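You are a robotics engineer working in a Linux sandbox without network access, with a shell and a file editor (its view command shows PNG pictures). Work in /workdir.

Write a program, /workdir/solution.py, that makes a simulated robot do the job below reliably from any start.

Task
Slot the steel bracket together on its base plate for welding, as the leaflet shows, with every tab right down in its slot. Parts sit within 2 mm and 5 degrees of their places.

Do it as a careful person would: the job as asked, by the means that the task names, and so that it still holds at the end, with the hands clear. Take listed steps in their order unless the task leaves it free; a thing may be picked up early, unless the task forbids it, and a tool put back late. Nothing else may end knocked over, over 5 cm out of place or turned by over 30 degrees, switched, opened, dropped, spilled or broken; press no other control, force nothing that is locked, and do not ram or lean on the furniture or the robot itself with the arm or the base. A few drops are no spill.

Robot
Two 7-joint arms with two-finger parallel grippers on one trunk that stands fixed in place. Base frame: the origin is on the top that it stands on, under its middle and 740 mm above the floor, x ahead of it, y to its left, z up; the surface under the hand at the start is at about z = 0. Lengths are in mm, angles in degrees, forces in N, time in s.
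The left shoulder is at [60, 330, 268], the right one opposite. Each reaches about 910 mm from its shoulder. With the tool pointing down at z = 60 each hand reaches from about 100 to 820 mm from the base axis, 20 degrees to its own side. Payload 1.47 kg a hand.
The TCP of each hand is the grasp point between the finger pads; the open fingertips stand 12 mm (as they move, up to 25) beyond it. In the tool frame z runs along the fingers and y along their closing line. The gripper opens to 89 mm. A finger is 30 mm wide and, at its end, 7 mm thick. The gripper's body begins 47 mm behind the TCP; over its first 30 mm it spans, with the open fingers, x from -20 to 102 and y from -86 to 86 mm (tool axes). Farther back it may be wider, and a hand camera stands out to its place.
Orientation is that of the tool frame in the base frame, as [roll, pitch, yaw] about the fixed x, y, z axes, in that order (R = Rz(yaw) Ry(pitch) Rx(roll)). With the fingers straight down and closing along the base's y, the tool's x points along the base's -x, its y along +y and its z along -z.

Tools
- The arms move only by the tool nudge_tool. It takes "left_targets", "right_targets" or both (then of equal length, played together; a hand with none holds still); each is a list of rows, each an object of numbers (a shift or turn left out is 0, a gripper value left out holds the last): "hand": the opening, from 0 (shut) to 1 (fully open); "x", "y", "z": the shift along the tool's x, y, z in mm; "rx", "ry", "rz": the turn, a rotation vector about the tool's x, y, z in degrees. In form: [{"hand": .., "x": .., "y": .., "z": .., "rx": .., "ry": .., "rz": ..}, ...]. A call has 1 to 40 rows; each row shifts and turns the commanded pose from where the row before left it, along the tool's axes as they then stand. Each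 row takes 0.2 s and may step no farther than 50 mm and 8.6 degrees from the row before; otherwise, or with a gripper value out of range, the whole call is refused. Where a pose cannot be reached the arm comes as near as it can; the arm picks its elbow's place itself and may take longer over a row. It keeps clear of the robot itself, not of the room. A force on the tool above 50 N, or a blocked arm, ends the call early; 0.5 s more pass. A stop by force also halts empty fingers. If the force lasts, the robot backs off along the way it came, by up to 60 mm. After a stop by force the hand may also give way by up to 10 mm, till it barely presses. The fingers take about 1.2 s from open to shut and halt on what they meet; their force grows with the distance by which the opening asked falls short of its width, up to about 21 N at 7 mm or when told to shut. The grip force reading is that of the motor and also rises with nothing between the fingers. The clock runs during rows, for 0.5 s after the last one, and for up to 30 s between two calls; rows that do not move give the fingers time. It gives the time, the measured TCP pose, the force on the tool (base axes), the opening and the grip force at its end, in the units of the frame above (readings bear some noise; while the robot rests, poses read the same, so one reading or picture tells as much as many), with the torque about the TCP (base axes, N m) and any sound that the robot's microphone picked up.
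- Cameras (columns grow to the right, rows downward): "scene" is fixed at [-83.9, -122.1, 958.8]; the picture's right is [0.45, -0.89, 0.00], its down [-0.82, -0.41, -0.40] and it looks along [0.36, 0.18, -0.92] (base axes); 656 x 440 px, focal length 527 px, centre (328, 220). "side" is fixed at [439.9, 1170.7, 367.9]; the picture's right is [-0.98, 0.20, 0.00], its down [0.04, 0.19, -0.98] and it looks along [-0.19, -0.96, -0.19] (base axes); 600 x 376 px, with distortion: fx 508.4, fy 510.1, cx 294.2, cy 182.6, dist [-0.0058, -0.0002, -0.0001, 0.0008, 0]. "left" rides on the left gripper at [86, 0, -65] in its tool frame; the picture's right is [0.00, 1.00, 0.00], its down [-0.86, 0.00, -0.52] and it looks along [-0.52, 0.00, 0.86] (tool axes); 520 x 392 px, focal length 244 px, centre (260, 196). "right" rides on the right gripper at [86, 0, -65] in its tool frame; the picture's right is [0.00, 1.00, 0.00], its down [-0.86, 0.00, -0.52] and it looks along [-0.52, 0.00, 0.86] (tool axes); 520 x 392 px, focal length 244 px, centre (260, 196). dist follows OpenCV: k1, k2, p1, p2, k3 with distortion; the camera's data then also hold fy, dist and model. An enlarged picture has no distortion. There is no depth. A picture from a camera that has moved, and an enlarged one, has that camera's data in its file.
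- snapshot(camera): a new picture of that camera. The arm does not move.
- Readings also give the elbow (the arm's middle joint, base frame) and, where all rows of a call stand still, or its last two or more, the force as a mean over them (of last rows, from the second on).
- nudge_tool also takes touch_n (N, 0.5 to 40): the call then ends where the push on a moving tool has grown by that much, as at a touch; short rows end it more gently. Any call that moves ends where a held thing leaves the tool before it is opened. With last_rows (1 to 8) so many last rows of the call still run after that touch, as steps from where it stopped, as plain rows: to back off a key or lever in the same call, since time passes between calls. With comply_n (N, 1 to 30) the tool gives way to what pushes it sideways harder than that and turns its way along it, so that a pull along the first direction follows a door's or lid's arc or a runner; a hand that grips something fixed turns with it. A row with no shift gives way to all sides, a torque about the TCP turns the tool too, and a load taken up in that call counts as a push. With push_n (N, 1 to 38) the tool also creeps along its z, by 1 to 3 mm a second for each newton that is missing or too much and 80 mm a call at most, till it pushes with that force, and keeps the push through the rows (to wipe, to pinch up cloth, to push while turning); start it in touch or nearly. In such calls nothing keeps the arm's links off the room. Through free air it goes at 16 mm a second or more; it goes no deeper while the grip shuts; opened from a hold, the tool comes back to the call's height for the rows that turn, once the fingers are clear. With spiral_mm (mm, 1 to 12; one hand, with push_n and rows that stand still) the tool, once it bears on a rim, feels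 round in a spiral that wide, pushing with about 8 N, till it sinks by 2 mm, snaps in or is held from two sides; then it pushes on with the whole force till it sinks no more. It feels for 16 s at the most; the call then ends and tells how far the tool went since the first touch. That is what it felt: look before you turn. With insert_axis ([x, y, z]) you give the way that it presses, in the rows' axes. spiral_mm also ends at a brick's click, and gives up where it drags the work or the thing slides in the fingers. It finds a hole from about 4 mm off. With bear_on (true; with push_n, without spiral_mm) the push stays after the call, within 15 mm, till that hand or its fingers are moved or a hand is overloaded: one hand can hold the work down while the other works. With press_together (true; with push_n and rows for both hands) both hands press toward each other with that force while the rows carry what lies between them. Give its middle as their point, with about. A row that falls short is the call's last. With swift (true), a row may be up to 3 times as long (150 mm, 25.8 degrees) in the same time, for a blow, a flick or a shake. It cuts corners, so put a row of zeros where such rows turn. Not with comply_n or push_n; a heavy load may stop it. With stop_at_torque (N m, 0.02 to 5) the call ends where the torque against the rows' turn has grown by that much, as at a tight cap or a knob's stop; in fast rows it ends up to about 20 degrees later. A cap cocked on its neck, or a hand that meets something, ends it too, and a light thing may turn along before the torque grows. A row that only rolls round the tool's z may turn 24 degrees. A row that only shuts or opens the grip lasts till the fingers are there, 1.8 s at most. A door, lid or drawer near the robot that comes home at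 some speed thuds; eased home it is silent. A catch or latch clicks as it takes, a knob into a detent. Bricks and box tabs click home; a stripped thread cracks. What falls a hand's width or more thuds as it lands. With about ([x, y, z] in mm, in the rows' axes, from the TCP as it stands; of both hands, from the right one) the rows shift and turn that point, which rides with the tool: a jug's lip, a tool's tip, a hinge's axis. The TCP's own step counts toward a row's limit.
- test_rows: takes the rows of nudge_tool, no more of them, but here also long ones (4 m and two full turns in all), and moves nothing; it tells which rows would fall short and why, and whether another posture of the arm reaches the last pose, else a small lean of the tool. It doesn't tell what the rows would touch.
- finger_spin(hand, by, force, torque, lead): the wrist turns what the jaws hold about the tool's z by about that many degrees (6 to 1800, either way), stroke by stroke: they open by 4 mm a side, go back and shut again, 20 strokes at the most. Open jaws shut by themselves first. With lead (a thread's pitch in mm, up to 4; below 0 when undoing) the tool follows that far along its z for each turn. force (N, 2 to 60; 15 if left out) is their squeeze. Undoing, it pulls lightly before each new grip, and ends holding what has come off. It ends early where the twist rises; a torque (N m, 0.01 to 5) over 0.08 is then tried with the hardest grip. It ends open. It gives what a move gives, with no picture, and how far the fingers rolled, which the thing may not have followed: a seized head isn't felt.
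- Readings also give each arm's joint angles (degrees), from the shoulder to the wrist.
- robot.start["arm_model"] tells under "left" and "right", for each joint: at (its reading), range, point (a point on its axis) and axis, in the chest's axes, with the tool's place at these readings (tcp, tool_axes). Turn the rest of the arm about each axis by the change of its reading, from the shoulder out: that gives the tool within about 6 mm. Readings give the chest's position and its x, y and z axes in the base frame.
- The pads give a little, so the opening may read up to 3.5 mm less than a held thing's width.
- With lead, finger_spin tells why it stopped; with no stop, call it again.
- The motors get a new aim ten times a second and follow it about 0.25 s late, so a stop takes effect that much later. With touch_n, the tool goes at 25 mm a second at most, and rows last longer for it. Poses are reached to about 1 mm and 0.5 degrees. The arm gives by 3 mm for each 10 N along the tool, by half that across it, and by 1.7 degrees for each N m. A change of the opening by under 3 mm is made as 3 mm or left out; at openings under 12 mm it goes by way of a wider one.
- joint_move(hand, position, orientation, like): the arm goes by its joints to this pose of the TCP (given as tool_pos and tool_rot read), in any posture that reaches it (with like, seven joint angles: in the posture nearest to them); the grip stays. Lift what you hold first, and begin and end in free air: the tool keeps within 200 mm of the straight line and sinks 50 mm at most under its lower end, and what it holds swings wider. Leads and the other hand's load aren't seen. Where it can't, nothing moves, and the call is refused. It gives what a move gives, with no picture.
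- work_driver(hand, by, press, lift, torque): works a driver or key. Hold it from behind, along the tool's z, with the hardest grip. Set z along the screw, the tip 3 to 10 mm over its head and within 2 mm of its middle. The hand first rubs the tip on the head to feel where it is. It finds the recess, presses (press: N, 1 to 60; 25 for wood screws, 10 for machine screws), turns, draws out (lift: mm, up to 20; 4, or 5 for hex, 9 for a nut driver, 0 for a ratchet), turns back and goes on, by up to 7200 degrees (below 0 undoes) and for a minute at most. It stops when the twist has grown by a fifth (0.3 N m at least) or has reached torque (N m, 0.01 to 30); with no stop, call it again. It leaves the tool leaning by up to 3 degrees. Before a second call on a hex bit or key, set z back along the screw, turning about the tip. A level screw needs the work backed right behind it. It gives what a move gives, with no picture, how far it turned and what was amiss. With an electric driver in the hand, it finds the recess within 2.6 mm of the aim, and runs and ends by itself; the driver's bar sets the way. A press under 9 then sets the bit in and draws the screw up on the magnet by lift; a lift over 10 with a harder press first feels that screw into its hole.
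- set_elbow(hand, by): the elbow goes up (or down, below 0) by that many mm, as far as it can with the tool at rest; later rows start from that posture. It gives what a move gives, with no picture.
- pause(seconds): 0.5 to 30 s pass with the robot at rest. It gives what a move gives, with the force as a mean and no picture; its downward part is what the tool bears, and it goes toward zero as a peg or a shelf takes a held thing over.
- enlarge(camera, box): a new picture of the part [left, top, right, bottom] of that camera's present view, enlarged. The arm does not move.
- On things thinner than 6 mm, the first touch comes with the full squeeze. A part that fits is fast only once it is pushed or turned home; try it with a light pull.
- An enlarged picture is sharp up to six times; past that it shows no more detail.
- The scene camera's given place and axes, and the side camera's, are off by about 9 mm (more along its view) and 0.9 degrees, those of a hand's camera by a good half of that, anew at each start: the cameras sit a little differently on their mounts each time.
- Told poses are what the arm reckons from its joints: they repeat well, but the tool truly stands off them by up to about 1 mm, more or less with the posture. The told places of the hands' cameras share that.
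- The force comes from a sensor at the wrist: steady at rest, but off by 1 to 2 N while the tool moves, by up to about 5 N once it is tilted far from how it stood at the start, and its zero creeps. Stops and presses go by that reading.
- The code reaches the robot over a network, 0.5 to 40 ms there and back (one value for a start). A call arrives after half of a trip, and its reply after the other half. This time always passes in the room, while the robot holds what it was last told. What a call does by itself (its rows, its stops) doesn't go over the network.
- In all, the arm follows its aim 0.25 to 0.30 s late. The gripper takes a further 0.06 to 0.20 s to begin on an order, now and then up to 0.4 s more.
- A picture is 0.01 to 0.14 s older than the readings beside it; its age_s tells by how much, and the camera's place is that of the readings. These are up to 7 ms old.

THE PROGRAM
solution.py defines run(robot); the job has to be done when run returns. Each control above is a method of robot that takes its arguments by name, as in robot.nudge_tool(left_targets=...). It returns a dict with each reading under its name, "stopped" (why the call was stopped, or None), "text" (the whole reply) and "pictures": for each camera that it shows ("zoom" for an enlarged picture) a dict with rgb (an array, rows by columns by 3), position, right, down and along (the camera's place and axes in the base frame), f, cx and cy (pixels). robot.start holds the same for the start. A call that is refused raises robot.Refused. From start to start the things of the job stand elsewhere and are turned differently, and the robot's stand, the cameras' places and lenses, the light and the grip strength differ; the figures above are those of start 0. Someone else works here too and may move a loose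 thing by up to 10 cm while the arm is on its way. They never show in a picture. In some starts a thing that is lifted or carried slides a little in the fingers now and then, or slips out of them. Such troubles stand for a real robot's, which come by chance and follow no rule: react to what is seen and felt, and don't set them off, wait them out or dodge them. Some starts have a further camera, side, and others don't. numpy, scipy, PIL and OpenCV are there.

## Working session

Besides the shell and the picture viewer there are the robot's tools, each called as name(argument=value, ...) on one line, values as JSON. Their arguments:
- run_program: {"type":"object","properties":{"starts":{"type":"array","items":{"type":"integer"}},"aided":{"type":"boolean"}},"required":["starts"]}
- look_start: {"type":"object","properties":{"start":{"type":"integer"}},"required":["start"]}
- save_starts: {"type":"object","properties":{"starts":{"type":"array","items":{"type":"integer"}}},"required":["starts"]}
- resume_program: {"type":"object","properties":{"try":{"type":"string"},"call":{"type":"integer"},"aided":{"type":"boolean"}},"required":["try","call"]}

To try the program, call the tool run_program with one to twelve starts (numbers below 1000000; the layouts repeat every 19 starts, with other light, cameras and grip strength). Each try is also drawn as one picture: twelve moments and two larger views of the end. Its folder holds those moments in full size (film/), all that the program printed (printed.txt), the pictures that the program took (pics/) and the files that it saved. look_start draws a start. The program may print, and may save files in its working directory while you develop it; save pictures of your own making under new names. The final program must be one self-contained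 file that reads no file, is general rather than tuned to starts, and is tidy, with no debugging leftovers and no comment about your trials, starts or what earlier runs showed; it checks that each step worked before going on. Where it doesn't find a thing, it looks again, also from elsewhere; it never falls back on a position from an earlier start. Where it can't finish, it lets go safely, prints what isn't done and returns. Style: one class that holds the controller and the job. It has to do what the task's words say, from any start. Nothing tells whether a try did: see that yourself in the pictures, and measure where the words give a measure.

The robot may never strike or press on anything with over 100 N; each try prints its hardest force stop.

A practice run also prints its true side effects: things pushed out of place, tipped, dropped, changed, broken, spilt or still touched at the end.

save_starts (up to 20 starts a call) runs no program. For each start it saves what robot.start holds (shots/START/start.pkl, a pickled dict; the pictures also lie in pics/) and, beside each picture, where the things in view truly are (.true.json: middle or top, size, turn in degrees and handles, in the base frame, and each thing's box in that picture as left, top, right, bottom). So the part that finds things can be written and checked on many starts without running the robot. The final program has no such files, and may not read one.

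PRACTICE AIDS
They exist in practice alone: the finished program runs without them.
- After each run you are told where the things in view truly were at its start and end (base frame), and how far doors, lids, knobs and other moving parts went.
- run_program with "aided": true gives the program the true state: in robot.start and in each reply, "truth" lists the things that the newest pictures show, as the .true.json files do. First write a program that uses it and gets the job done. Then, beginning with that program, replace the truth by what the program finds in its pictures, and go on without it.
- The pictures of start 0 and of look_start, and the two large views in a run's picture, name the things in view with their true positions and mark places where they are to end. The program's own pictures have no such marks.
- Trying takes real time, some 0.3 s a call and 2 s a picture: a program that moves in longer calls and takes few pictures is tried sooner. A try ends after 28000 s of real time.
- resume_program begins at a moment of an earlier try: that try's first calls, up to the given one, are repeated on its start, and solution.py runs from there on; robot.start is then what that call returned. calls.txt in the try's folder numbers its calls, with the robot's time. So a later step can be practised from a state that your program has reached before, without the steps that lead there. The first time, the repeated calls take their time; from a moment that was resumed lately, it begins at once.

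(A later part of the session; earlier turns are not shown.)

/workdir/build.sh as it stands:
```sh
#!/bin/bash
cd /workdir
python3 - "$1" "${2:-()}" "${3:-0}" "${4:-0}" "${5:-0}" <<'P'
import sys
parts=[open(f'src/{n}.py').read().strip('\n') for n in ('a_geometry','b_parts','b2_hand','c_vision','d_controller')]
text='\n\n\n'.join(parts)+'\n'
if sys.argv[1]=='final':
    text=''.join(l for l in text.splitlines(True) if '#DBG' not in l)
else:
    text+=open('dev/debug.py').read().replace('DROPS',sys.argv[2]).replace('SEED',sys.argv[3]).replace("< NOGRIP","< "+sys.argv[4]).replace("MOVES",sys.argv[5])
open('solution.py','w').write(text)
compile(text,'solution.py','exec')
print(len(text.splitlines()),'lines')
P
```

View /workdir/runs/040_start61/film.png

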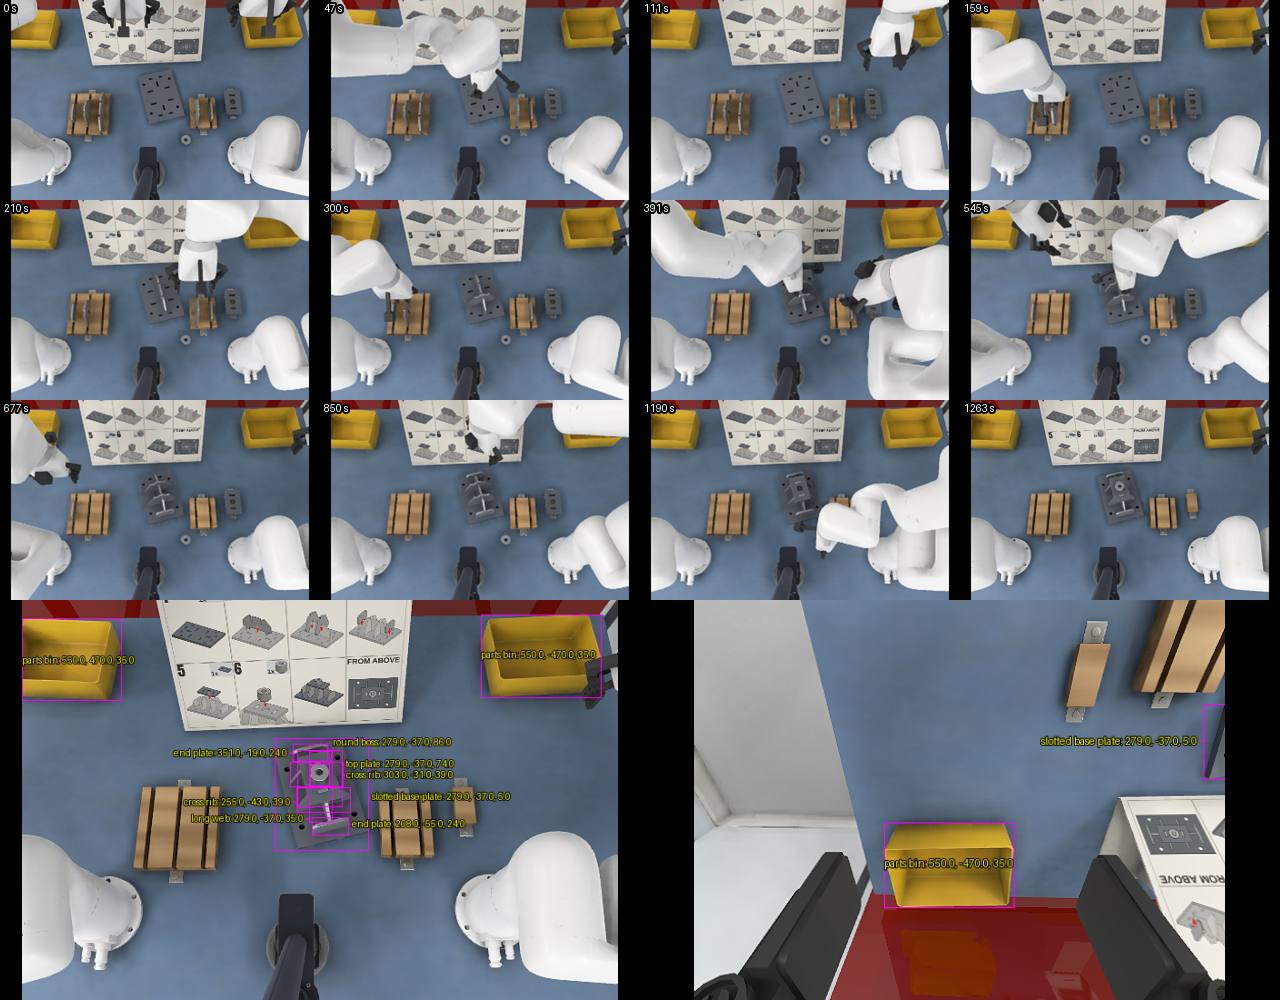

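run_program(starts=[70,71,72,73,74,75,76,77,78,79,80,81])

```text
start 70: the program ran to its end; ended at 773 s after 387 calls; force stops 0; side effects: none; picture: runs/041_start70/film.png
truly, at the start (base frame, mm): slotted base plate middle [260.0, 79.0, 5.0], turned -56.0 degrees; long web middle [260.0, 215.0, 40.0], turned 0.0 degrees; cross rib middle [260.0, 265.0, 44.0], turned 0.0 degrees; end plate middle [260.0, 315.0, 29.0], turned 0.0 degrees; cross rib middle [260.0, -115.0, 44.0], turned 0.0 degrees; end plate middle [260.0, -165.0, 29.0], turned 0.0 degrees; top plate middle [300.0, -250.0, 16.0], turned 0.0 degrees; round boss middle [136.0, -180.0, 15.0], turned -166.0 degrees; leaflet middle [533.0, 9.0, 133.0], turned -89.0 degrees; arc screen middle [780.0, 50.0, 194.0], turned 0.0 degrees; parts bin middle [600.0, -420.0, 35.0], turned -87.0 degrees
truly, at the end (base frame, mm): slotted base plate middle [260.0, 80.0, 5.0], turned -56.0 degrees; long web middle [260.0, 80.0, 35.0], turned 124.0 degrees; cross rib middle [246.0, 101.0, 39.0], turned 34.0 degrees; end plate middle [219.0, 141.0, 24.0], turned 34.0 degrees; cross rib middle [274.0, 59.0, 39.0], turned 34.0 degrees; end plate middle [301.0, 19.0, 24.0], turned 34.0 degrees; top plate middle [260.0, 80.0, 74.0], turned -56.0 degrees; round boss middle [260.0, 80.0, 86.0], turned -101.0 degrees; parts bin middle [600.0, -420.0, 35.0], turned -87.0 degrees; parts bin middle [600.0, 520.0, 35.0], turned -93.0 degrees
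The bracket is fitted up, every part right down.

start 71: the program ran to its end; ended at 687 s after 317 calls; force stops 0; side effects: none; picture: runs/041_start71/film.png
truly, at the start (base frame, mm): slotted base plate middle [224.0, 46.0, 5.0], turned 66.0 degrees; long web middle [260.0, 215.0, 40.0], turned 0.0 degrees; cross rib middle [260.0, 265.0, 44.0], turned 0.0 degrees; end plate middle [260.0, 315.0, 29.0], turned 0.0 degrees; cross rib middle [260.0, -115.0, 44.0], turned 0.0 degrees; end plate middle [260.0, -165.0, 29.0], turned 0.0 degrees; top plate middle [300.0, -250.0, 16.0], turned 0.0 degrees; round boss middle [420.0, -303.0, 15.0], turned 11.0 degrees; leaflet middle [520.0, 34.0, 133.0], turned -100.0 degrees; parts bin middle [600.0, -420.0, 35.0], turned -87.0 degrees
truly, at the end (base frame, mm): slotted base plate middle [224.0, 46.0, 5.0], turned 66.0 degrees; long web middle [224.0, 46.0, 35.0], turned 66.0 degrees; cross rib middle [234.0, 69.0, 39.0], turned -24.0 degrees; end plate middle [255.0, 113.0, 24.0], turned -25.0 degrees; cross rib middle [214.0, 23.0, 39.0], turned -24.0 degrees; end plate middle [194.0, -21.0, 24.0], turned -24.0 degrees; top plate middle [224.0, 47.0, 74.0], turned -114.0 degrees; round boss middle [224.0, 47.0, 86.0], turned 18.0 degrees; parts bin middle [600.0, -420.0, 35.0], turned -87.0 degrees; parts bin middle [600.0, 520.0, 35.0], turned -93.0 degrees
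The bracket is fitted up, every part right down.

start 72: the program ran to its end; ended at 772 s after 392 calls; force stops 0; side effects: none; picture: runs/041_start72/film.png
truly, at the start (base frame, mm): slotted base plate middle [250.0, 88.0, 5.0], turned -33.0 degrees; long web middle [260.0, 215.0, 40.0], turned 0.0 degrees; cross rib middle [260.0, 265.0, 44.0], turned 0.0 degrees; end plate middle [260.0, 315.0, 29.0], turned 0.0 degrees; cross rib middle [260.0, -115.0, 44.0], turned 0.0 degrees; end plate middle [260.0, -165.0, 29.0], turned 0.0 degrees; top plate middle [300.0, -250.0, 16.0], turned 0.0 degrees; round boss middle [218.0, -203.0, 15.0], turned 96.0 degrees; leaflet middle [521.0, 95.0, 133.0], turned -97.0 degrees
truly, at the end (base frame, mm): slotted base plate middle [250.0, 88.0, 5.0], turned -33.0 degrees; long web middle [250.0, 88.0, 35.0], turned -33.0 degrees; cross rib middle [229.0, 102.0, 39.0], turned 56.0 degrees; end plate middle [188.0, 128.0, 24.0], turned 57.0 degrees; cross rib middle [271.0, 74.0, 39.0], turned -124.0 degrees; end plate middle [312.0, 48.0, 24.0], turned -124.0 degrees; top plate middle [250.0, 88.0, 74.0], turned -34.0 degrees; round boss middle [250.0, 88.0, 86.0], turned 155.0 degrees; parts bin middle [600.0, -420.0, 35.0], turned -87.0 degrees; parts bin middle [600.0, 520.0, 35.0], turned -93.0 degrees
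The bracket is fitted up, every part right down.

start 73: the program ran to its end; ended at 678 s after 318 calls; force stops 0; side effects: none; picture: runs/041_start73/film.png
truly, at the start (base frame, mm): slotted base plate middle [276.0, 18.0, 5.0], turned -12.0 degrees; long web middle [260.0, 215.0, 40.0], turned 0.0 degrees; cross rib middle [260.0, 265.0, 44.0], turned 0.0 degrees; end plate middle [260.0, 315.0, 29.0], turned 0.0 degrees; cross rib middle [260.0, -115.0, 44.0], turned 0.0 degrees; end plate middle [260.0, -165.0, 29.0], turned 0.0 degrees; top plate middle [300.0, -250.0, 16.0], turned 0.0 degrees; round boss middle [266.0, -317.0, 15.0], turned -165.0 degrees; leaflet middle [544.0, 115.0, 133.0], turned -85.0 degrees; arc screen middle [780.0, 50.0, 194.0], turned 0.0 degrees; parts bin middle [600.0, -420.0, 35.0], turned -87.0 degrees
truly, at the end (base frame, mm): slotted base plate middle [276.0, 18.0, 5.0], turned -12.0 degrees; long web middle [276.0, 18.0, 35.0], turned -12.0 degrees; cross rib middle [252.0, 24.0, 39.0], turned 78.0 degrees; end plate middle [204.0, 34.0, 24.0], turned 78.0 degrees; cross rib middle [301.0, 13.0, 39.0], turned -102.0 degrees; end plate middle [348.0, 2.0, 24.0], turned -102.0 degrees; top plate middle [276.0, 19.0, 74.0], turned -12.0 degrees; round boss middle [276.0, 19.0, 86.0], turned -162.0 degrees; parts bin middle [600.0, -420.0, 35.0], turned -87.0 degrees; parts bin middle [600.0, 520.0, 35.0], turned -93.0 degrees
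The bracket is fitted up, every part right down.

start 74: the program ran to its end; ended at 983 s after 561 calls; force stops 0; side effects: none; picture: runs/041_start74/film.png
truly, at the start (base frame, mm): slotted base plate middle [318.0, 97.0, 5.0], turned 127.0 degrees; long web middle [310.0, 265.0, 40.0], turned 0.0 degrees; cross rib middle [310.0, 315.0, 44.0], turned 0.0 degrees; end plate middle [310.0, 365.0, 29.0], turned 0.0 degrees; cross rib middle [310.0, -65.0, 44.0], turned 0.0 degrees; end plate middle [310.0, -115.0, 29.0], turned 0.0 degrees; top plate middle [350.0, -200.0, 16.0], turned 0.0 degrees; round boss middle [160.0, -202.0, 15.0], turned -31.0 degrees; leaflet middle [586.0, 225.0, 133.0], turned -102.0 degrees; parts bin middle [650.0, -370.0, 35.0], turned -87.0 degrees
truly, at the end (base frame, mm): slotted base plate middle [317.0, 97.0, 5.0], turned 128.0 degrees; long web middle [317.0, 97.0, 35.0], turned -52.0 degrees; cross rib middle [302.0, 117.0, 39.0], turned 37.0 degrees; end plate middle [272.0, 155.0, 24.0], turned 38.0 degrees; cross rib middle [332.0, 77.0, 39.0], turned 38.0 degrees; end plate middle [362.0, 39.0, 24.0], turned 38.0 degrees; top plate middle [317.0, 97.0, 74.0], turned -53.0 degrees; round boss middle [317.0, 97.0, 86.0], turned 67.0 degrees; leaflet middle [586.0, 225.0, 133.0], turned -102.0 degrees
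The bracket is fitted up, every part right down.

start 75: the program ran to its end; ended at 776 s after 357 calls; force stops 0; side effects: none; picture: runs/041_start75/film.png
truly, at the start (base frame, mm): slotted base plate middle [224.0, 32.0, 5.0], turned 148.0 degrees; long web middle [260.0, 215.0, 40.0], turned 0.0 degrees; cross rib middle [260.0, 265.0, 44.0], turned 0.0 degrees; end plate middle [260.0, 315.0, 29.0], turned 0.0 degrees; cross rib middle [260.0, -115.0, 44.0], turned 0.0 degrees; end plate middle [260.0, -165.0, 29.0], turned 0.0 degrees; top plate middle [300.0, -250.0, 16.0], turned 0.0 degrees; round boss middle [434.0, -122.0, 15.0], turned 9.0 degrees; leaflet middle [514.0, 134.0, 133.0], turned -93.0 degrees; arc screen middle [780.0, 50.0, 194.0], turned 0.0 degrees
truly, at the end (base frame, mm): slotted base plate middle [223.0, 32.0, 5.0], turned 149.0 degrees; long web middle [223.0, 32.0, 35.0], turned -31.0 degrees; cross rib middle [201.0, 45.0, 39.0], turned 59.0 degrees; end plate middle [159.0, 70.0, 24.0], turned 59.0 degrees; cross rib middle [245.0, 19.0, 39.0], turned -121.0 degrees; end plate middle [286.0, -6.0, 24.0], turned -121.0 degrees; top plate middle [223.0, 32.0, 74.0], turned -31.0 degrees; round boss middle [223.0, 32.0, 86.0], turned -47.0 degrees; parts bin middle [600.0, -420.0, 35.0], turned -87.0 degrees; parts bin middle [600.0, 520.0, 35.0], turned -93.0 degrees; leaflet middle [514.0, 134.0, 133.0], turned -93.0 degrees
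Not done: cross rib

start 76: the program ran to its end; ended at 769 s after 377 calls; force stops 0; side effects: none; picture: runs/041_start76/film.png
truly, at the start (base frame, mm): slotted base plate middle [199.0, 29.0, 5.0], turned 83.0 degrees; long web middle [260.0, 215.0, 40.0], turned 0.0 degrees; cross rib middle [260.0, 265.0, 44.0], turned 0.0 degrees; end plate middle [260.0, 315.0, 29.0], turned 0.0 degrees; cross rib middle [260.0, -115.0, 44.0], turned 0.0 degrees; end plate middle [260.0, -165.0, 29.0], turned 0.0 degrees; top plate middle [300.0, -247.0, 16.0], turned -6.0 degrees; round boss middle [87.0, -220.0, 15.0], turned 50.0 degrees; leaflet middle [548.0, 167.0, 133.0], turned -88.0 degrees; parts bin middle [600.0, -420.0, 35.0], turned -87.0 degrees; arc screen middle [780.0, 50.0, 194.0], turned 0.0 degrees
truly, at the end (base frame, mm): slotted base plate middle [199.0, 29.0, 5.0], turned 83.0 degrees; long web middle [199.0, 29.0, 35.0], turned 83.0 degrees; cross rib middle [202.0, 53.0, 39.0], turned -7.0 degrees; end plate middle [209.0, 101.0, 24.0], turned -7.0 degrees; cross rib middle [196.0, 4.0, 39.0], turned -7.0 degrees; end plate middle [190.0, -45.0, 24.0], turned -7.0 degrees; top plate middle [199.0, 28.0, 74.0], turned -98.0 degrees; round boss middle [199.0, 29.0, 86.0], turned 118.0 degrees; parts bin middle [600.0, -420.0, 35.0], turned -87.0 degrees; parts bin middle [600.0, 520.0, 35.0], turned -93.0 degrees; leaflet middle [548.0, 167.0, 133.0], turned -88.0 degrees
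The bracket is fitted up, every part right down.

start 77: the program ran to its end; ended at 749 s after 354 calls; force stops 0; side effects: none; picture: runs/041_start77/film.png
truly, at the start (base frame, mm): slotted base plate middle [240.0, 79.0, 5.0], turned 162.0 degrees; long web middle [310.0, 265.0, 40.0], turned 0.0 degrees; cross rib middle [310.0, 315.0, 44.0], turned 0.0 degrees; end plate middle [310.0, 365.0, 29.0], turned 0.0 degrees; cross rib middle [310.0, -65.0, 44.0], turned 0.0 degrees; end plate middle [310.0, -115.0, 29.0], turned 0.0 degrees; top plate middle [350.0, -200.0, 16.0], turned 0.0 degrees; round boss middle [431.0, 118.0, 15.0], turned 106.0 degrees; leaflet middle [584.0, 86.0, 133.0], turned -91.0 degrees; arc screen middle [830.0, 100.0, 194.0], turned 0.0 degrees; parts bin middle [650.0, -370.0, 35.0], turned -87.0 degrees
truly, at the end (base frame, mm): slotted base plate middle [240.0, 79.0, 5.0], turned 162.0 degrees; long web middle [240.0, 79.0, 35.0], turned -18.0 degrees; cross rib middle [216.0, 87.0, 39.0], turned 72.0 degrees; end plate middle [170.0, 102.0, 24.0], turned 72.0 degrees; cross rib middle [264.0, 72.0, 39.0], turned -108.0 degrees; end plate middle [310.0, 57.0, 24.0], turned -108.0 degrees; top plate middle [240.0, 79.0, 74.0], turned -18.0 degrees; round boss middle [240.0, 79.0, 86.0], turned 101.0 degrees
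The bracket is fitted up, every part right down.

start 78: the program ran to its end; ended at 768 s after 352 calls; force stops 0; side effects: none; picture: runs/041_start78/film.png
truly, at the start (base frame, mm): slotted base plate middle [284.0, 95.0, 5.0], turned -91.0 degrees; long web middle [310.0, 265.0, 40.0], turned 0.0 degrees; cross rib middle [310.0, 315.0, 44.0], turned 0.0 degrees; end plate middle [310.0, 365.0, 29.0], turned 0.0 degrees; cross rib middle [310.0, -65.0, 44.0], turned 0.0 degrees; end plate middle [310.0, -115.0, 29.0], turned 0.0 degrees; top plate middle [357.0, -196.0, 16.0], turned -1.0 degrees; round boss middle [121.0, 74.0, 15.0], turned 91.0 degrees; leaflet middle [589.0, 35.0, 133.0], turned -87.0 degrees; parts bin middle [650.0, -370.0, 35.0], turned -87.0 degrees; arc screen middle [830.0, 100.0, 194.0], turned 0.0 degrees
truly, at the end (base frame, mm): slotted base plate middle [284.0, 95.0, 5.0], turned -91.0 degrees; long web middle [284.0, 95.0, 35.0], turned 89.0 degrees; cross rib middle [284.0, 119.0, 39.0], turned -1.0 degrees; end plate middle [285.0, 168.0, 24.0], turned 0.0 degrees; cross rib middle [283.0, 70.0, 39.0], turned 0.0 degrees; end plate middle [283.0, 21.0, 24.0], turned -1.0 degrees; top plate middle [284.0, 95.0, 74.0], turned -91.0 degrees; round boss middle [284.0, 94.0, 86.0], turned 15.0 degrees
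The bracket is fitted up, every part right down.

start 79: the program ran to its end; ended at 711 s after 367 calls; force stops 0; side effects: none; picture: runs/041_start79/film.png
truly, at the start (base frame, mm): slotted base plate middle [310.0, 112.0, 5.0], turned 124.0 degrees; long web middle [310.0, 265.0, 40.0], turned 0.0 degrees; cross rib middle [310.0, 315.0, 44.0], turned 0.0 degrees; end plate middle [310.0, 365.0, 29.0], turned 0.0 degrees; cross rib middle [310.0, -65.0, 44.0], turned 0.0 degrees; end plate middle [310.0, -115.0, 29.0], turned 0.0 degrees; top plate middle [359.0, -201.0, 16.0], turned -1.0 degrees; round boss middle [159.0, -216.0, 15.0], turned -166.0 degrees; leaflet middle [577.0, 41.0, 133.0], turned -83.0 degrees
truly, at the end (base frame, mm): slotted base plate middle [310.0, 112.0, 5.0], turned 124.0 degrees; long web middle [310.0, 112.0, 35.0], turned 125.0 degrees; cross rib middle [296.0, 133.0, 39.0], turned 34.0 degrees; end plate middle [268.0, 173.0, 24.0], turned 34.0 degrees; cross rib middle [324.0, 92.0, 39.0], turned 34.0 degrees; end plate middle [352.0, 52.0, 24.0], turned 34.0 degrees; top plate middle [310.0, 113.0, 74.0], turned -56.0 degrees; round boss middle [310.0, 113.0, 86.0], turned -117.0 degrees
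The bracket is fitted up, every part right down.

start 80: the program ran to its end; ended at 673 s after 310 calls; force stops 0; side effects: none; picture: runs/041_start80/film.png
truly, at the start (base frame, mm): slotted base plate middle [280.0, -40.0, 5.0], turned -166.0 degrees; long web middle [210.0, 165.0, 40.0], turned 0.0 degrees; cross rib middle [210.0, 215.0, 44.0], turned 0.0 degrees; end plate middle [210.0, 265.0, 29.0], turned 0.0 degrees; cross rib middle [210.0, -165.0, 44.0], turned 0.0 degrees; end plate middle [210.0, -215.0, 29.0], turned 0.0 degrees; top plate middle [250.0, -300.0, 16.0], turned 0.0 degrees; round boss middle [111.0, -124.0, 15.0], turned 147.0 degrees; leaflet middle [512.0, 17.0, 133.0], turned -88.0 degrees; arc screen middle [730.0, 0.0, 194.0], turned 0.0 degrees; parts bin middle [550.0, -470.0, 35.0], turned -87.0 degrees
truly, at the end (base frame, mm): slotted base plate middle [280.0, -40.0, 5.0], turned -166.0 degrees; long web middle [280.0, -40.0, 35.0], turned 14.0 degrees; cross rib middle [304.0, -33.0, 39.0], turned 104.0 degrees; end plate middle [352.0, -22.0, 24.0], turned 104.0 degrees; cross rib middle [255.0, -45.0, 39.0], turned -76.0 degrees; end plate middle [208.0, -58.0, 24.0], turned -75.0 degrees; top plate middle [280.0, -39.0, 74.0], turned 14.0 degrees; round boss middle [280.0, -38.0, 86.0], turned -136.0 degrees; parts bin middle [550.0, -470.0, 35.0], turned -87.0 degrees; parts bin middle [550.0, 470.0, 35.0], turned -93.0 degrees
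The bracket is fitted up, every part right down.

start 81: the program ran to its end; ended at 692 s after 346 calls; force stops 1, the hardest at 50 N; side effects: none; picture: runs/041_start81/film.png
truly, at the start (base frame, mm): slotted base plate middle [353.0, 116.0, 5.0], turned -101.0 degrees; long web middle [310.0, 265.0, 40.0], turned 0.0 degrees; cross rib middle [310.0, 315.0, 44.0], turned 0.0 degrees; end plate middle [310.0, 365.0, 29.0], turned 0.0 degrees; cross rib middle [310.0, -65.0, 44.0], turned 0.0 degrees; end plate middle [310.0, -115.0, 29.0], turned 0.0 degrees; top plate middle [350.0, -204.0, 16.0], turned 0.0 degrees; round boss middle [99.0, -185.0, 15.0], turned 159.0 degrees; leaflet middle [581.0, 95.0, 133.0], turned -93.0 degrees; parts bin middle [650.0, -370.0, 35.0], turned -87.0 degrees; arc screen middle [830.0, 100.0, 194.0], turned 0.0 degrees; parts bin middle [650.0, 570.0, 35.0], turned -93.0 degrees
truly, at the end (base frame, mm): slotted base plate middle [352.0, 116.0, 5.0], turned -101.0 degrees; long web middle [352.0, 117.0, 35.0], turned 79.0 degrees; cross rib middle [356.0, 141.0, 39.0], turned -11.0 degrees; end plate middle [366.0, 189.0, 24.0], turned -11.0 degrees; cross rib middle [347.0, 92.0, 39.0], turned -11.0 degrees; end plate middle [338.0, 44.0, 24.0], turned -11.0 degrees; top plate middle [352.0, 117.0, 74.0], turned -101.0 degrees; round boss middle [352.0, 117.0, 86.0], turned -105.0 degrees
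The bracket is fitted up, every part right down.
```

```bash
cd /workdir && sed -n 392,850p src/d_controller.py | grep -v '#DBG' | sed -n '215,420p'; ./build.sh dev
```

```text
    def take_over(self, taker, T, grip):
        """Grips the part that the other hand holds at T, which then lets go; tells whether that worked."""
        giver = self.other(taker)
        load, at = giver.load, T @ grip.tool
        if not (self.move(taker, backed(at, 45)) and self.move(taker, at, step=4, touch_n=4)
                and self.grasp(taker, load.part, T, grip)):
            return False
        giver.load, taker.load.source = None, self.homes.get(load.part.name, load.source)
        self.set_opening(giver, load.width + 10)
        self.move(giver, backed(giver.tool, 70), step=8)
        self.park(giver)
        return True

    # ------------------------------------------------------------ fitting

    def watch(self, hand, place, best):
        """Sets the hand aside where its camera sees the place, if it can along the best direction."""
        def cost(tool):
            return (3 * (1 - abs(tool[:3, 0] @ best)) + max(apply(tool, (86, 0, -65))[0] - 400, 0) / 20
                    + max(230 - tool[0, 3], 0) / 60)

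        tools = [looking_at((*place[:2], 105), 350, hand.side * bearing, 59) for bearing in range(30, 130, 15)]
        self.go_to_any(hand, sorted(tools, key=cost), 200)

    def both_views(self, hand, part, T):
        """Views of a part at T from both hands, placed by the base plate; none if that is not where it was."""
        views = [self.look(hand, BETWEEN_FINGERS)]
        if not self.other(hand).parked:
            views.append(self.look_closely(self.other(hand), (T[:3, 3] + self.base[:3, 3]) / 2 + (0, 0, 15), 95))
        scores, bases = zip(*(self.fit_base(view, self.base, (3, 3, 2, 0.2, 0.2, 1.5), 3.5, [(part, T)])
                              for view in views))
        if scores[0] < 0.3 or max(scores) < 0.47:
            return []
        self.base = bases[0]
        for view, base in zip(views, bases):
            view.camera = self.base @ inv(base) @ view.camera
        return [view for view, score in zip(views, scores) if score >= 0.3]

    def fit_held(self, hand, views, others):
        """Finds how the part sits in the fingers, where it may have slid or swung; gives its score and pose."""
        def tried(drop, swing):
            pads = hand.tool @ load.pads
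            down = pads[:3, :3] @ (pads[2, :3] * (-1, 0, -1))
            guess = pose(drop * down) @ pads @ posed(pitch=swing) @ inv(pads) @ hand.tool @ load.hold
            T = fit(views, load.part, guess, (3, 1.5, 3, 0.2, 2, 0.2) if load.fits else (3, 3, 3, 2, 2, 2), 3, others)
            return support(views, load.part, T, others) * (1 if drop or swing else 1.03), T

        load = hand.load
        best = tried(0, 0)
        if load.clearness is None or best[0] < 0.85 * load.clearness:
            best = max((tried(*slide) for slide in product(range(0, 21, 4), (0, -5, 5, -11, 11))), key=first_of)
        if best[0] < 0.5:
            best = max(best, *(tried(*slide) for slide in product(range(0, 31, 6), range(-64, 65, 8))), key=first_of)
        load.clearness, load.hold = best[0], inv(hand.tool) @ best[1]
        return best

    def sight(self, hand, seat):
        """Measures the base plate and the held part; tells whether both showed and the fingers will clear the work."""
        load = hand.load
        views = self.both_views(hand, load.part, hand.tool @ load.hold)
        if not views or self.fit_held(hand, views, self.work())[0] < 0.3:
            return False
        load.fits = gap_to_things(self.work(), swept(self.over(hand, seat, 0), load.width + 10)) > 1
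        return load.fits

    def over(self, hand, seat, height):
        """The tool pose that puts the held part this high over its seat."""
        return self.base @ raised(seat, height) @ inv(hand.load.hold)

    def height_over(self, hand, goal):
        return (hand.tool @ hand.load.hold)[2, 3] - goal[2, 3]

    def line_up(self, hand, seat, height):
        for _ in range(4):
            miss = untwist(inv(self.base @ raised(seat, height)) @ hand.tool @ hand.load.hold)
            if np.linalg.norm(miss[:2]) < 0.35 and abs(miss[2]) < 1.2 and np.abs(miss[3:]).max() < 0.3:
                return
            if not self.move(hand, self.over(hand, seat, height), step=4, touch_n=5):
                return

    def ease_down(self, hand, goal, height, spiral):
        """Lowers the held part to this height over a pose, feeling for the slots; tells whether it got there."""
        def there():
            return self.height_over(hand, goal) < height + 2

        self.move(hand, raised(hand.tool, height - self.height_over(hand, goal)), step=1.5, touch_n=5)
        if there():
            return True
        self.press(hand, 7)
        if there():
            return True
        self.press(hand, 10, spiral_mm=spiral)
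        return there()

    def carry(self, hand, seat):
        """Brings the held part over a seat; gives the seat as the part is turned for it, or None."""
        turns = sorted((seat @ turn for turn in turns_of(hand.load.part)),
                       key=lambda turned: self.awkwardness(hand, self.over(hand, turned, 0)))
        return next((turned for turned in turns if self.bring(hand, self.over(hand, turned, 0))), None)

    def place(self, hand, seat):
        """Carries the held part to its seat and sets it in; tells whether it went down."""
        part = hand.load.part
        seat = self.carry(hand, seat)
        if seat is None:
            return False
        self.watch(self.other(hand), hand.tool[:3, 3], hand.tool[:3, 0 if part is BOSS else 1])
        if not self.sight(hand, seat):
            return False
        for stage, below in zip(part.stages, [*(s + 4 for s in part.stages[1:]), 0]):
            if self.height_over(hand, self.base @ seat) < below + 2:
                continue
            for turn, spiral in ((0, 2), (0.6, 2), (-0.6, 3), (0, 4)):
                self.move(hand, self.over(hand, seat, stage + 4), step=4, touch_n=5)
                if not self.sight(hand, seat):
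                    return False
                self.line_up(hand, seat @ posed(yaw=turn), stage + 2.5)
                if self.ease_down(hand, self.base @ seat, below, spiral):
                    break
                rise = stage + 4 - self.height_over(hand, self.base @ seat)
                self.move(hand, raised(hand.tool, rise), step=3, touch_n=20)
            else:
                return False
        self.press(hand, 10)
        return True

    def is_seated(self, part, seat, T):
        return bool(np.all(np.less(off_seat(part, self.base @ seat, T), (2, 1.5, 3))))

    def shows_seated(self, views, part, seat):
        """Tells whether the views show the part right down in its seat."""
        others = [(BASE, self.base)] + [(other, self.base @ at) for other, at in self.fitted if at is not seat]
        T = fit(views, part, self.base @ seat, (2, 2, 3, 1, 2, 1), 3, others, 1)
        score = support(views, part, T, others, 1)
        return score > 0.45 and self.is_seated(part, seat, T)

    def free_seats(self, part):
        return [seat for seat in part.seats if all(seat is not taken for _, taken in self.fitted)]

    def try_fitting(self, item):
        """One go at fitting a loose part; gives the seat that it ended in, or None, and where it is now."""
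        part, site = item.part, item.T[:3, 3]
        for seat in self.free_seats(part):
            if self.is_seated(part, seat, item.T):
                return seat, site
        hand = self.pick(item)
        if hand is None:
            return None, site
        if not hand.load.fits and self.hand_over(hand):
            hand = self.other(hand)
        seat = max(self.free_seats(part), key=lambda seat: hand.side * (self.base @ seat)[1, 3])
        for again in (False, True):
            if not hand.load.fits:
                break
            if again:
                self.find_base(self.other(hand))
            if self.place(hand, seat):
                self.let_go(hand)
                seated = self.shows_seated(self.both_views(hand, part, self.base @ seat), part, seat)
                return seat if seated else None, (self.base @ seat)[:3, 3]
            self.move(hand, raised(hand.tool, 40), step=4, touch_n=20)
        return None, self.put_back(hand)

    def fit_up(self, part, site=None):
        """Fits one part of this kind, starting afresh from wherever it is after each mishap."""
        for _ in range(14):
            try:
                seat, site = self.try_fitting(self.locate(part, site))
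            except InterruptedError as loss:
                seat, site = None, loss.args[0]
            if seat is not None:
                self.fitted.append((part, seat))
                return
            for hand in self.hands:
                self.park(hand)
            self.find_base(self.nearer(self.base[:2, 3]))
        raise RuntimeError(f"the {part.name} could not be fitted")

    def inspect(self):
        """Looks the whole bracket over from three sides; a part that has come out of its seat counts as not fitted."""
        views = self.look_round(apply(self.base, (0, 0, 30)), 300, 115, 3)
        for view in views:
            base = self.fit_base(view, self.base, (3, 3, 2, 0.2, 0.2, 1.5), 3.5)[1]
            view.camera = self.base @ inv(base) @ view.camera
        self.fitted = [(part, seat) for part, seat in self.fitted if self.shows_seated(views, part, seat)]

    def withdraw(self, hand):
        """Sets down what the hand still holds and takes it clear of the work."""
        try:
            with suppress(InterruptedError):
                if hand.load:
                    self.put_back(hand)
            self.park(hand)
        except (RuntimeError, self.robot.Refused) as trouble:
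            print(f"The {hand.name} hand is not clear:", trouble)

    def run(self):
        try:
            for hand in self.hands:
                self.park(hand)
            self.find_base(self.hands[0])
            for hand in self.hands:
                self.calibrate(hand)
            self.survey()
            for part in PARTS:
                for _ in part.seats:
1673 lines
```

run_program(starts=[75,81], aided=true)

```text
start 75: the program ran to its end; ended at 763 s after 358 calls; force stops 0; side effects: none; picture: runs/042_start75/film.png
truly, at the start (base frame, mm): slotted base plate middle [224.0, 32.0, 5.0], turned 148.0 degrees; long web middle [260.0, 215.0, 40.0], turned 0.0 degrees; cross rib middle [260.0, 265.0, 44.0], turned 0.0 degrees; end plate middle [260.0, 315.0, 29.0], turned 0.0 degrees; cross rib middle [260.0, -115.0, 44.0], turned 0.0 degrees; end plate middle [260.0, -165.0, 29.0], turned 0.0 degrees; top plate middle [300.0, -250.0, 16.0], turned 0.0 degrees; round boss middle [434.0, -122.0, 15.0], turned 9.0 degrees; leaflet middle [514.0, 134.0, 133.0], turned -93.0 degrees; arc screen middle [780.0, 50.0, 194.0], turned 0.0 degrees
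truly, at the end (base frame, mm): slotted base plate middle [224.0, 32.0, 5.0], turned 149.0 degrees; long web middle [224.0, 32.0, 35.0], turned -31.0 degrees; cross rib middle [203.0, 46.0, 39.0], turned 59.0 degrees; end plate middle [161.0, 71.0, 24.0], turned 59.0 degrees; cross rib middle [245.0, 20.0, 39.0], turned -122.0 degrees; end plate middle [287.0, -6.0, 24.0], turned -122.0 degrees; top plate middle [224.0, 33.0, 74.0], turned -32.0 degrees; round boss middle [225.0, 33.0, 86.0], turned -48.0 degrees; parts bin middle [600.0, -420.0, 35.0], turned -87.0 degrees; parts bin middle [600.0, 520.0, 35.0], turned -93.0 degrees; leaflet middle [514.0, 134.0, 133.0], turned -93.0 degrees
Not done: cross rib

start 81: the program ran to its end; ended at 692 s after 354 calls; force stops 0; side effects: none; picture: runs/042_start81/film.png
truly, at the start (base frame, mm): slotted base plate middle [353.0, 116.0, 5.0], turned -101.0 degrees; long web middle [310.0, 265.0, 40.0], turned 0.0 degrees; cross rib middle [310.0, 315.0, 44.0], turned 0.0 degrees; end plate middle [310.0, 365.0, 29.0], turned 0.0 degrees; cross rib middle [310.0, -65.0, 44.0], turned 0.0 degrees; end plate middle [310.0, -115.0, 29.0], turned 0.0 degrees; top plate middle [350.0, -204.0, 16.0], turned 0.0 degrees; round boss middle [99.0, -185.0, 15.0], turned 159.0 degrees; leaflet middle [581.0, 95.0, 133.0], turned -93.0 degrees; parts bin middle [650.0, -370.0, 35.0], turned -87.0 degrees; arc screen middle [830.0, 100.0, 194.0], turned 0.0 degrees; parts bin middle [650.0, 570.0, 35.0], turned -93.0 degrees
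truly, at the end (base frame, mm): slotted base plate middle [353.0, 116.0, 5.0], turned -101.0 degrees; long web middle [353.0, 116.0, 35.0], turned 78.0 degrees; cross rib middle [358.0, 140.0, 39.0], turned -12.0 degrees; end plate middle [368.0, 188.0, 24.0], turned -11.0 degrees; cross rib middle [348.0, 92.0, 39.0], turned -11.0 degrees; end plate middle [338.0, 44.0, 24.0], turned -11.0 degrees; top plate middle [353.0, 116.0, 74.0], turned -101.0 degrees; round boss middle [353.0, 116.0, 86.0], turned -108.0 degrees
The bracket is fitted up, every part right down.
```

```bash
cd /workdir && tail -32 runs/042_start75/log.txt | grep -v "play\|short" | cut -c1-200; sed -n '/def run(self)/,$p' src/d_controller.py; ls runs/042_start75/v | tail -8; grep -n "^def support" -A30 src/c_vision.py
```

```text
721    base 86 0.85 [224.74  31.8    9.71   0.19   0.15 148.73] (0, array([ 0.74, -0.23, -0.29]), -0.3, 0)
721    base 87 0.67 [222.79  32.62   9.8    0.21  -0.02 148.36] (1, array([-1.22,  0.61, -0.2 ]), -0.6, 0)
721 sight 86 round boss held 0.75 [ 0.17 -0.13  0.76 -0.04  1.64  0.  ] (1, array([ 0.97, -0.54,  0.8 ]), 16.8, 0) 2 gap 2.45
724    base 88 0.80 [224.68  32.38  10.12   0.15   0.14 148.68] (0, array([0.68, 0.36, 0.12]), -0.3, 0)
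724    base 89 0.68 [222.64  32.45   9.67   0.22   0.03 148.44] (1, array([-1.37,  0.43, -0.33]), -0.6, 0)
724 sight 88 round boss held 0.80 [ 0.61 -0.08  1.08 -0.07  1.49  0.  ] (1, array([0.02, 0.6 , 1.47]), 17.2, 2) 2 gap 2.14
729    ease 1.49
735    base 90 0.88 [224.4   32.     9.99   0.16   0.13 148.69] (0, array([ 0.4 , -0.02, -0.01]), -0.3, 0)
735    base 91 0.69 [223.21  32.6    9.86   0.16   0.02 148.44] (0, array([-0.8 ,  0.58, -0.14]), -0.6, 0)
735 measure [90, 91] round boss 0.86 [-0.26 -0.89  0.3  -0.21 -0.19  0.02] (0, array([ 0.06, -0.14, -0.56]), 16.7, 0)
758 measure [92, 93, 94] long web 0.58 [-0.36 -0.27 -0.57 -0.34 -0.07  0.23] (0, array([ 0.79, -0.02,  0.17]), -0.1, 0)
758 measure [92, 93, 94] cross rib 0.70 [-0.31 -0.06 -0.87  0.18  0.46 -0.06] (1, array([ 0.66, -0.75, -0.33]), 0.6, 0)
758 measure [92, 93, 94] cross rib 0.63 [-0.1   0.02 -1.62  0.25 -0.8   0.06] (1, array([ 0.2 , -0.42, -1.19]), -0.3, 0)
758 measure [92, 93, 94] end plate 0.68 [ 0.37 -0.54  0.15 -0.77 -0.02 -0.05] (0, array([ 0.12, -0.54,  0.06]), 0.6, 0)
758 measure [92, 93, 94] end plate 0.71 [ 0.38  1.21  0.12  0.91 -0.46  0.36] (1, array([ 0.88, -1.24, -0.31]), 0.0, 0)
758 measure [92, 93, 94] top plate 0.75 [-0.12 -0.2   0.3  -0.07  0.37 -0.46] (0, array([ 0.55, -0.65,  0.29]), 0.2, 0)
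758 measure [92, 93, 94] round boss 0.90 [-0.65 -0.85  0.24 -0.64  0.62 -0.02] (0, array([ 0.26, -0.37, -0.62]), 16.7, 0)
    def run(self):
        try:
            for hand in self.hands:
                self.park(hand)
            self.find_base(self.hands[0])
            for hand in self.hands:
                self.calibrate(hand)
            self.survey()
            for part in PARTS:
                for _ in part.seats:
                    self.fit_up(part)
            self.inspect()
        except (RuntimeError, ValueError, self.robot.Refused) as trouble:
            print("Stopped:", trouble)
        for hand in sorted(self.hands, key=lambda hand: hand.load is not None):
            self.withdraw(hand)
        undone = [part.name for part in PARTS for _ in self.free_seats(part)]
        print("Not done: " + ", ".join(undone) if undone else "The bracket is fitted up, every part right down.")


def run(robot):
    BracketFitter(robot).run()
091.jpg
091.pkl
092.jpg
092.pkl
093.jpg
093.pkl
094.jpg
094.pkl
64:def support(views, part, T, others=(), above=-np.inf, least=0.08):
65-    """How well the pictures bear out the part at T: near 1 with every edge there, near 0 with none.
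66-
67-    Edges of the rarer direction count for half, however few they are. least is the share of the part's edges
68-    that has to be in sight for a full score.
69-    """
70-    total = in_sight = 0
71-    for view in views:
72-        keep, pixels, normals = outline(view, part, T, others, above)
73-        if len(keep):
74-            found = (sample(view.field, pixels) * doubled(normals)).sum(1)
75-            weights = (normals @ np.linalg.eigh(normals.T @ normals)[1]) ** 2
76-            total += len(keep) * np.mean(found @ weights / (weights.sum(0) + 0.5))
77-            in_sight += len(keep)
78-    return float(total / max(in_sight, least * part.sharp.sum()))
79-
80-
81-def edges_across(view, pixels, normals, reach):
82-    """Offsets and strengths of the four clearest colour steps along each normal."""
83-    offsets = np.arange(-np.ceil(reach) - 3, np.ceil(reach) + 3.1, 0.5)
84-    strip = pixels[:, None] + offsets[:, None] * normals[:, None]
85-    strip = np.clip(strip, 2, np.array(view.clear.shape[::-1]) - 3)
86-    profile = np.mean([sample(view.rgb, strip + s * normals[:, None, ::-1] * (1, -1)) for s in range(-2, 3)], 0)
87-    slope = np.linalg.norm(gaussian_filter1d(profile, 1.6, axis=1, order=1, mode="nearest"), axis=2) * 2
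88-    before, here, after = slope[:, :-2], slope[:, 1:-1], slope[:, 2:]
89-    noise = float(np.clip(np.percentile(slope, 20), 0.4, 1.2))
90-    peak = (here > before) & (here >= after) & (here > 2.5 * noise) & (np.abs(offsets[1:-1]) <= reach)
91-    place = offsets[1:-1] + np.clip(0.25 * (before - after) / np.minimum(before - 2 * here + after, -1e-6), -1, 1)
92-    strength = np.where(peak, here, 0)
93-    strength /= strength + 0.35 * strength.max(1, keepdims=True) + 4 * noise
94-    best = np.argsort(-strength, 1)[:, :4]
```

```bash
cd /workdir && python3 - <<'P'
a=[l.split() for l in open('runs/041_start81/calls.txt')]
b=[l.split() for l in open('runs/042_start81/calls.txt')]
for i,(x,y) in enumerate(zip(a,b)):
    if x[3:]!=y[3:]: print('diverge',i,x,y); break
print(set(' '.join(x[3:]) for x in a))
P
ls runs/041_start81/ runs/041_start81/film | tr '\n' ' '
```

```text
diverge 70 ['71', '198.7', 's', 'enlarge'] ['71', '180.8', 's', 'nudge_tool']
{'test_rows', 'enlarge', 'snapshot', 'nudge_tool'}
runs/041_start81/: calls.txt film film.png pics printed.txt solution.py  runs/041_start81/film: 00_0s.png 01_40s.png 02_74s.png 03_115s.png 04_169s.png 05_203s.png 06_251s.png 07_296s.png 08_366s.png 09_461s.png 10_559s.png 11_692s.png 
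```

```bash
cd /workdir && grep -n "^def off_seat" -A14 src/*.py | cut -d- -f3- ; python3 - <<'P'
for r in ('041_start81','042_start81'):
    a=[l.split() for l in open(f'runs/{r}/calls.txt')]
    print(r,' '.join(f"{x[0]}:{float(x[1]):.0f}{x[3][0]}" for x in a[45:130]))
P
grep -v "short" runs/042_start81/log.txt | awk '$1>=150 && $1<=215' | cut -c1-190
```

```text
src/b_parts.py:76:def off_seat(part, seat, T):
    """How far a part at T is from a seat: sideways, in height and in angle."""
    miss = min((untwist(inv(seat @ turn) @ T) for turn in turns_of(part)), key=lambda miss: abs(miss[5]))
    return np.linalg.norm(miss[:2]), abs(miss[2]), np.linalg.norm(miss[3:5] if part is BOSS else miss[3:])
041_start81 46:149n 47:151n 48:151e 49:152n 50:155n 51:155e 52:157n 53:161n 54:161t 55:162n 56:169n 57:169t 58:178n 59:180n 60:180e 61:180e 62:186n 63:186e 64:186e 65:187n 66:188n 67:191n 68:192n 69:194n 70:199n 71:199e 72:199e 73:199t 74:203n 75:203t 76:211n 77:214n 78:214e 79:214t 80:216n 81:219n 82:219e 83:220n 84:224n 85:224e 86:226n 87:229n 88:229t 89:230n 90:238n 91:238t 92:246n 93:247n 94:247e 95:247e 96:251n 97:251e 98:251e 99:252n 100:257n 101:258n 102:258e 103:258e 104:260n 105:261n 106:262n 107:263n 108:267n 109:268n 110:268e 111:268e 112:269n 113:270n 114:273n 115:274n 116:276n 117:281n 118:281e 119:281e 120:281t 121:286n 122:286t 123:295n 124:296n 125:296e 126:296t 127:298n 128:301n 129:301e 130:302n
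042_start81 46:132n 47:135n 48:135e 49:136n 50:139n 51:139e 52:141n 53:145n 54:145t 55:146n 56:153n 57:153t 58:162n 59:163n 60:164e 61:164e 62:170n 63:170e 64:170e 65:171n 66:172n 67:174n 68:175n 69:177n 70:179n 71:181n 72:185n 73:185e 74:185e 75:185t 76:189n 77:189t 78:198n 79:200n 80:200e 81:200t 82:203n 83:205n 84:205e 85:206n 86:210n 87:210e 88:212n 89:215n 90:215t 91:216n 92:224n 93:224t 94:232n 95:233n 96:233e 97:233e 98:237n 99:237e 100:237e 101:238n 102:239n 103:244n 104:246n 105:246e 106:246e 107:247n 108:248n 109:249n 110:250n 111:252n 112:254n 113:272n 114:273n 115:275n 116:280n 117:280e 118:280e 119:280t 120:285n 121:285t 122:294n 123:295n 124:295e 125:295t 126:298n 127:300n 128:300e 129:301n 130:305n
153    play left 13 {'touch_n': 5} [ 353.4  116.5  164.3  179.8    0.4 -101.6] [-0.26 -0.14 -2.92] 6.00 E [ 63. 379. 562.] [ 64. -17. -27. 144. -10.  53. -57.] None
162    play right 45 {} [ 259.4  -71.2  270.   179.8   26.6 -105.7] [0.6 0.5 0.9] 88.80 E [-173. -308.  452.] [  1. -60.  32. 154.  52.  70. 114.] None
163    play right 45 {} [ 256.3  -51.4  268.3  179.7   27.9 -120.3] [0.72 0.26 0.59] 88.80 E [-193. -299.  422.] [  0. -67.  39. 155.  56.  67. 131.] None
163    base 15 0.89 [352.86 116.07  10.11  -0.04   0.05  78.6 ] (0, array([-0.14,  0.06,  0.11]), -0.4, 0)
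163    base 16 0.84 [352.29 115.72  11.31  -0.1    0.16  78.47] (1, array([-0.7 , -0.3 ,  1.31]), -0.5, 0)
163 sight 15 long web held 0.63 [ 0.4   0.18 -0.85  0.07 -0.23 -0.02] (1, array([ 0.37,  0.19, -1.1 ]), 0.4, 1) 2 gap 35.00
170    play left 23 {'touch_n': 5} [ 353.2  116.5   83.1 -179.8    0.6 -101.1] [-0.02 -0.16 -3.03] 6.00 E [ 89. 327. 564.] [ 65.  -6. -29. 150.  -6.  36. -60.] None
170    base 17 0.94 [352.94 115.88   9.92  -0.03  -0.04  78.56] (0, array([-0.06, -0.12, -0.08]), -0.4, 0)
170    base 18 0.86 [352.13 115.45  10.9   -0.12   0.28  78.47] (1, array([-0.87, -0.57,  0.9 ]), -0.5, 0)
170 sight 17 long web held 0.68 [ 0.56  0.2  -0.38  0.02 -0.13 -0.02] (0, array([0.42, 0.04, 0.17]), -0.1, 0) 2 gap 34.57
171    play left 3 {'touch_n': 5} [ 352.9  116.7   80.2 -179.8    0.6 -101.6] [-0.26 -0.05 -2.92] 6.00 E [ 91. 325. 564.] [ 65.  -6. -29. 150.  -6.  35. -61.] None
172    play left 3 {'touch_n': 5} [ 352.9  115.8   80.4  179.8    0.  -101.6] [-0.34 -0.12 -2.48] 6.00 E [ 91. 324. 564.] [ 65.  -5. -29. 150.  -4.  35. -62.] None
174    play left 3 {'touch_n': 5} [ 352.8  116.8   81.4 -179.8    0.6 -101.1] [-0.18  0.19 -2.42] 6.00 E [ 90. 326. 564.] [ 64.  -6. -29. 150.  -6.  35. -60.] None
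175    play left 3 {'touch_n': 5} [ 352.6  115.9   80.1  179.7    0.5 -101.6] [-0.42  0.19 -2.95] 6.00 E [ 91. 323. 564.] [ 65.  -5. -29. 150.  -5.  36. -62.] None
177    play left 9 {'touch_n': 5} [ 352.8  116.3   69.5  179.7    0.5 -101.5] [ 0.16 -0.13 -2.55] 6.00 E [ 96. 314. 563.] [ 65.  -3. -29. 150.  -3.  33. -63.] None
177    ease -0.10
179    play left 5 {'push_n': 10, 'insert_axis': [0.008726535498373936, -0.005235764461961011, 0.9999482158335475]} [ 353.6  115.9   69.1  179.8    0.3 -101.6] [-1.58  1.49  5.82] 6.00 E [ 9
181    play left 4 {} [ 353.5  115.8   69.1  179.6    0.4 -101.6] [-0.32 -0.19  0.54] 16.10 E [ 96. 313. 563.] [ 65.  -3. -29. 150.  -3.  33. -63.] None
185    play left 11 {'touch_n': 6} [ 352.1  116.2  146.2  179.6    0.4 -101.6] [-0.47  0.13  0.98] 16.10 E [ 66. 368. 563.] [ 62. -15. -26. 146.  -9.  49. -58.] None
185    base 19 0.91 [352.59 115.87   9.99  -0.01   0.01  78.56] (0, array([-0.41, -0.13, -0.01]), -0.4, 0)
185    base 20 0.85 [352.1  115.38  10.96  -0.13   0.3   78.43] (1, array([-0.89, -0.64,  0.96]), -0.6, 0)
185 measure [19, 20] long web 0.67 [-0.76 -0.64 -0.44 -0.39 -0.09 -0.14] (1, array([-0.13, -1.  ,  0.3 ]), 0.4, 0)
189    play left 16 {} [ 299.   450.3  299.8 -180.     0.3 -179.7] [-0.33  0.6   0.41] 88.80 E [-69. 572. 383.] [  55.  -75.  -41.  136.  -42.  108. -154.] None
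198    play right 49 {} [319.5 -54.6 211.5 179.7 -17.8 140.4] [-0.5 -0.8  0.8] 88.80 E [  45. -341.  565.] [  37.  -14.    0.  135.   20.   64. -113.] None
200    play right 49 {} [ 329.8  -54.6  202.8  179.8  -24.9 -179.8] [-0.64 -0.74  0.37] 88.80 E [ 107. -295.  560.] [  38.    1.   -1.  119.   15.   80. -149.] None
200 confirm 21 cross rib 0.67 [310.05 -64.59  14.8    0.     0.     0.14] (0, array([0.05, 0.41, 0.3 ]), 0.1, 0)
200    ways 1328
200 grip right [ 333.05  -64.53   68.47 -180.      0.   -179.86] tips [23. -0. 29.] 6 24 True cost 0.33 beyond 0
203    play right 8 {} [ 333.3  -65.1  125.6 -179.8    0.1 -179.9] [-0.13  0.09 -0.21] 88.80 E [  66. -320.  565.] [  40.   -8.    4.  144.    0.   44. -136.] None
205    play right 4 {} [ 333.2  -65.1  125.5 -179.8    0.1 -179.9] [-0.53 -0.08  0.01] 24.40 E [  66. -320.  565.] [  40.   -8.    4.  144.    0.   44. -136.] None
205 confirm 22 cross rib 0.68 [309.57 -64.63  14.8    0.     0.     0.03] (0, array([-0.43,  0.37,  0.3 ]), 0.0, 0)
206    play right 3 {} [ 332.4  -64.3  124.7  179.7    0.1 -179.9] [-0.46 -0.23  0.11] 24.40 E [  66. -320.  565.] [  40.   -8.    4.  144.    1.   43. -137.] None
210    play right 15 {'touch_n': 6} [ 332.5  -64.7   68.1 -179.9    0.  -179.9] [-0.6  -0.18 -0.04] 24.40 E [  98. -293.  561.] [  40.    0.    4.  147.   -0.   33. -136.] None
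210 confirm 23 cross rib 0.71 [310.48 -64.21  14.8    0.     0.     0.03] (0, array([0.48, 0.79, 0.3 ]), 0.0, 0)
212    play right 4 {} [ 332.5  -64.7   68.1 -179.9    0.  -179.9] [-0.76 -0.2  -0.03] 6.00 E [  98. -293.  561.] [  40.    0.    4.  147.   -0.   33. -136.] None
215    play right 14 {} [ 332.5  -64.4  159.6 -179.9    0.1 -179.9] [-0.53 -0.3  -2.45] 6.00 E [  50. -332.  566.] [  40.  -12.    5.  142.    1.   50. -137.] None
```

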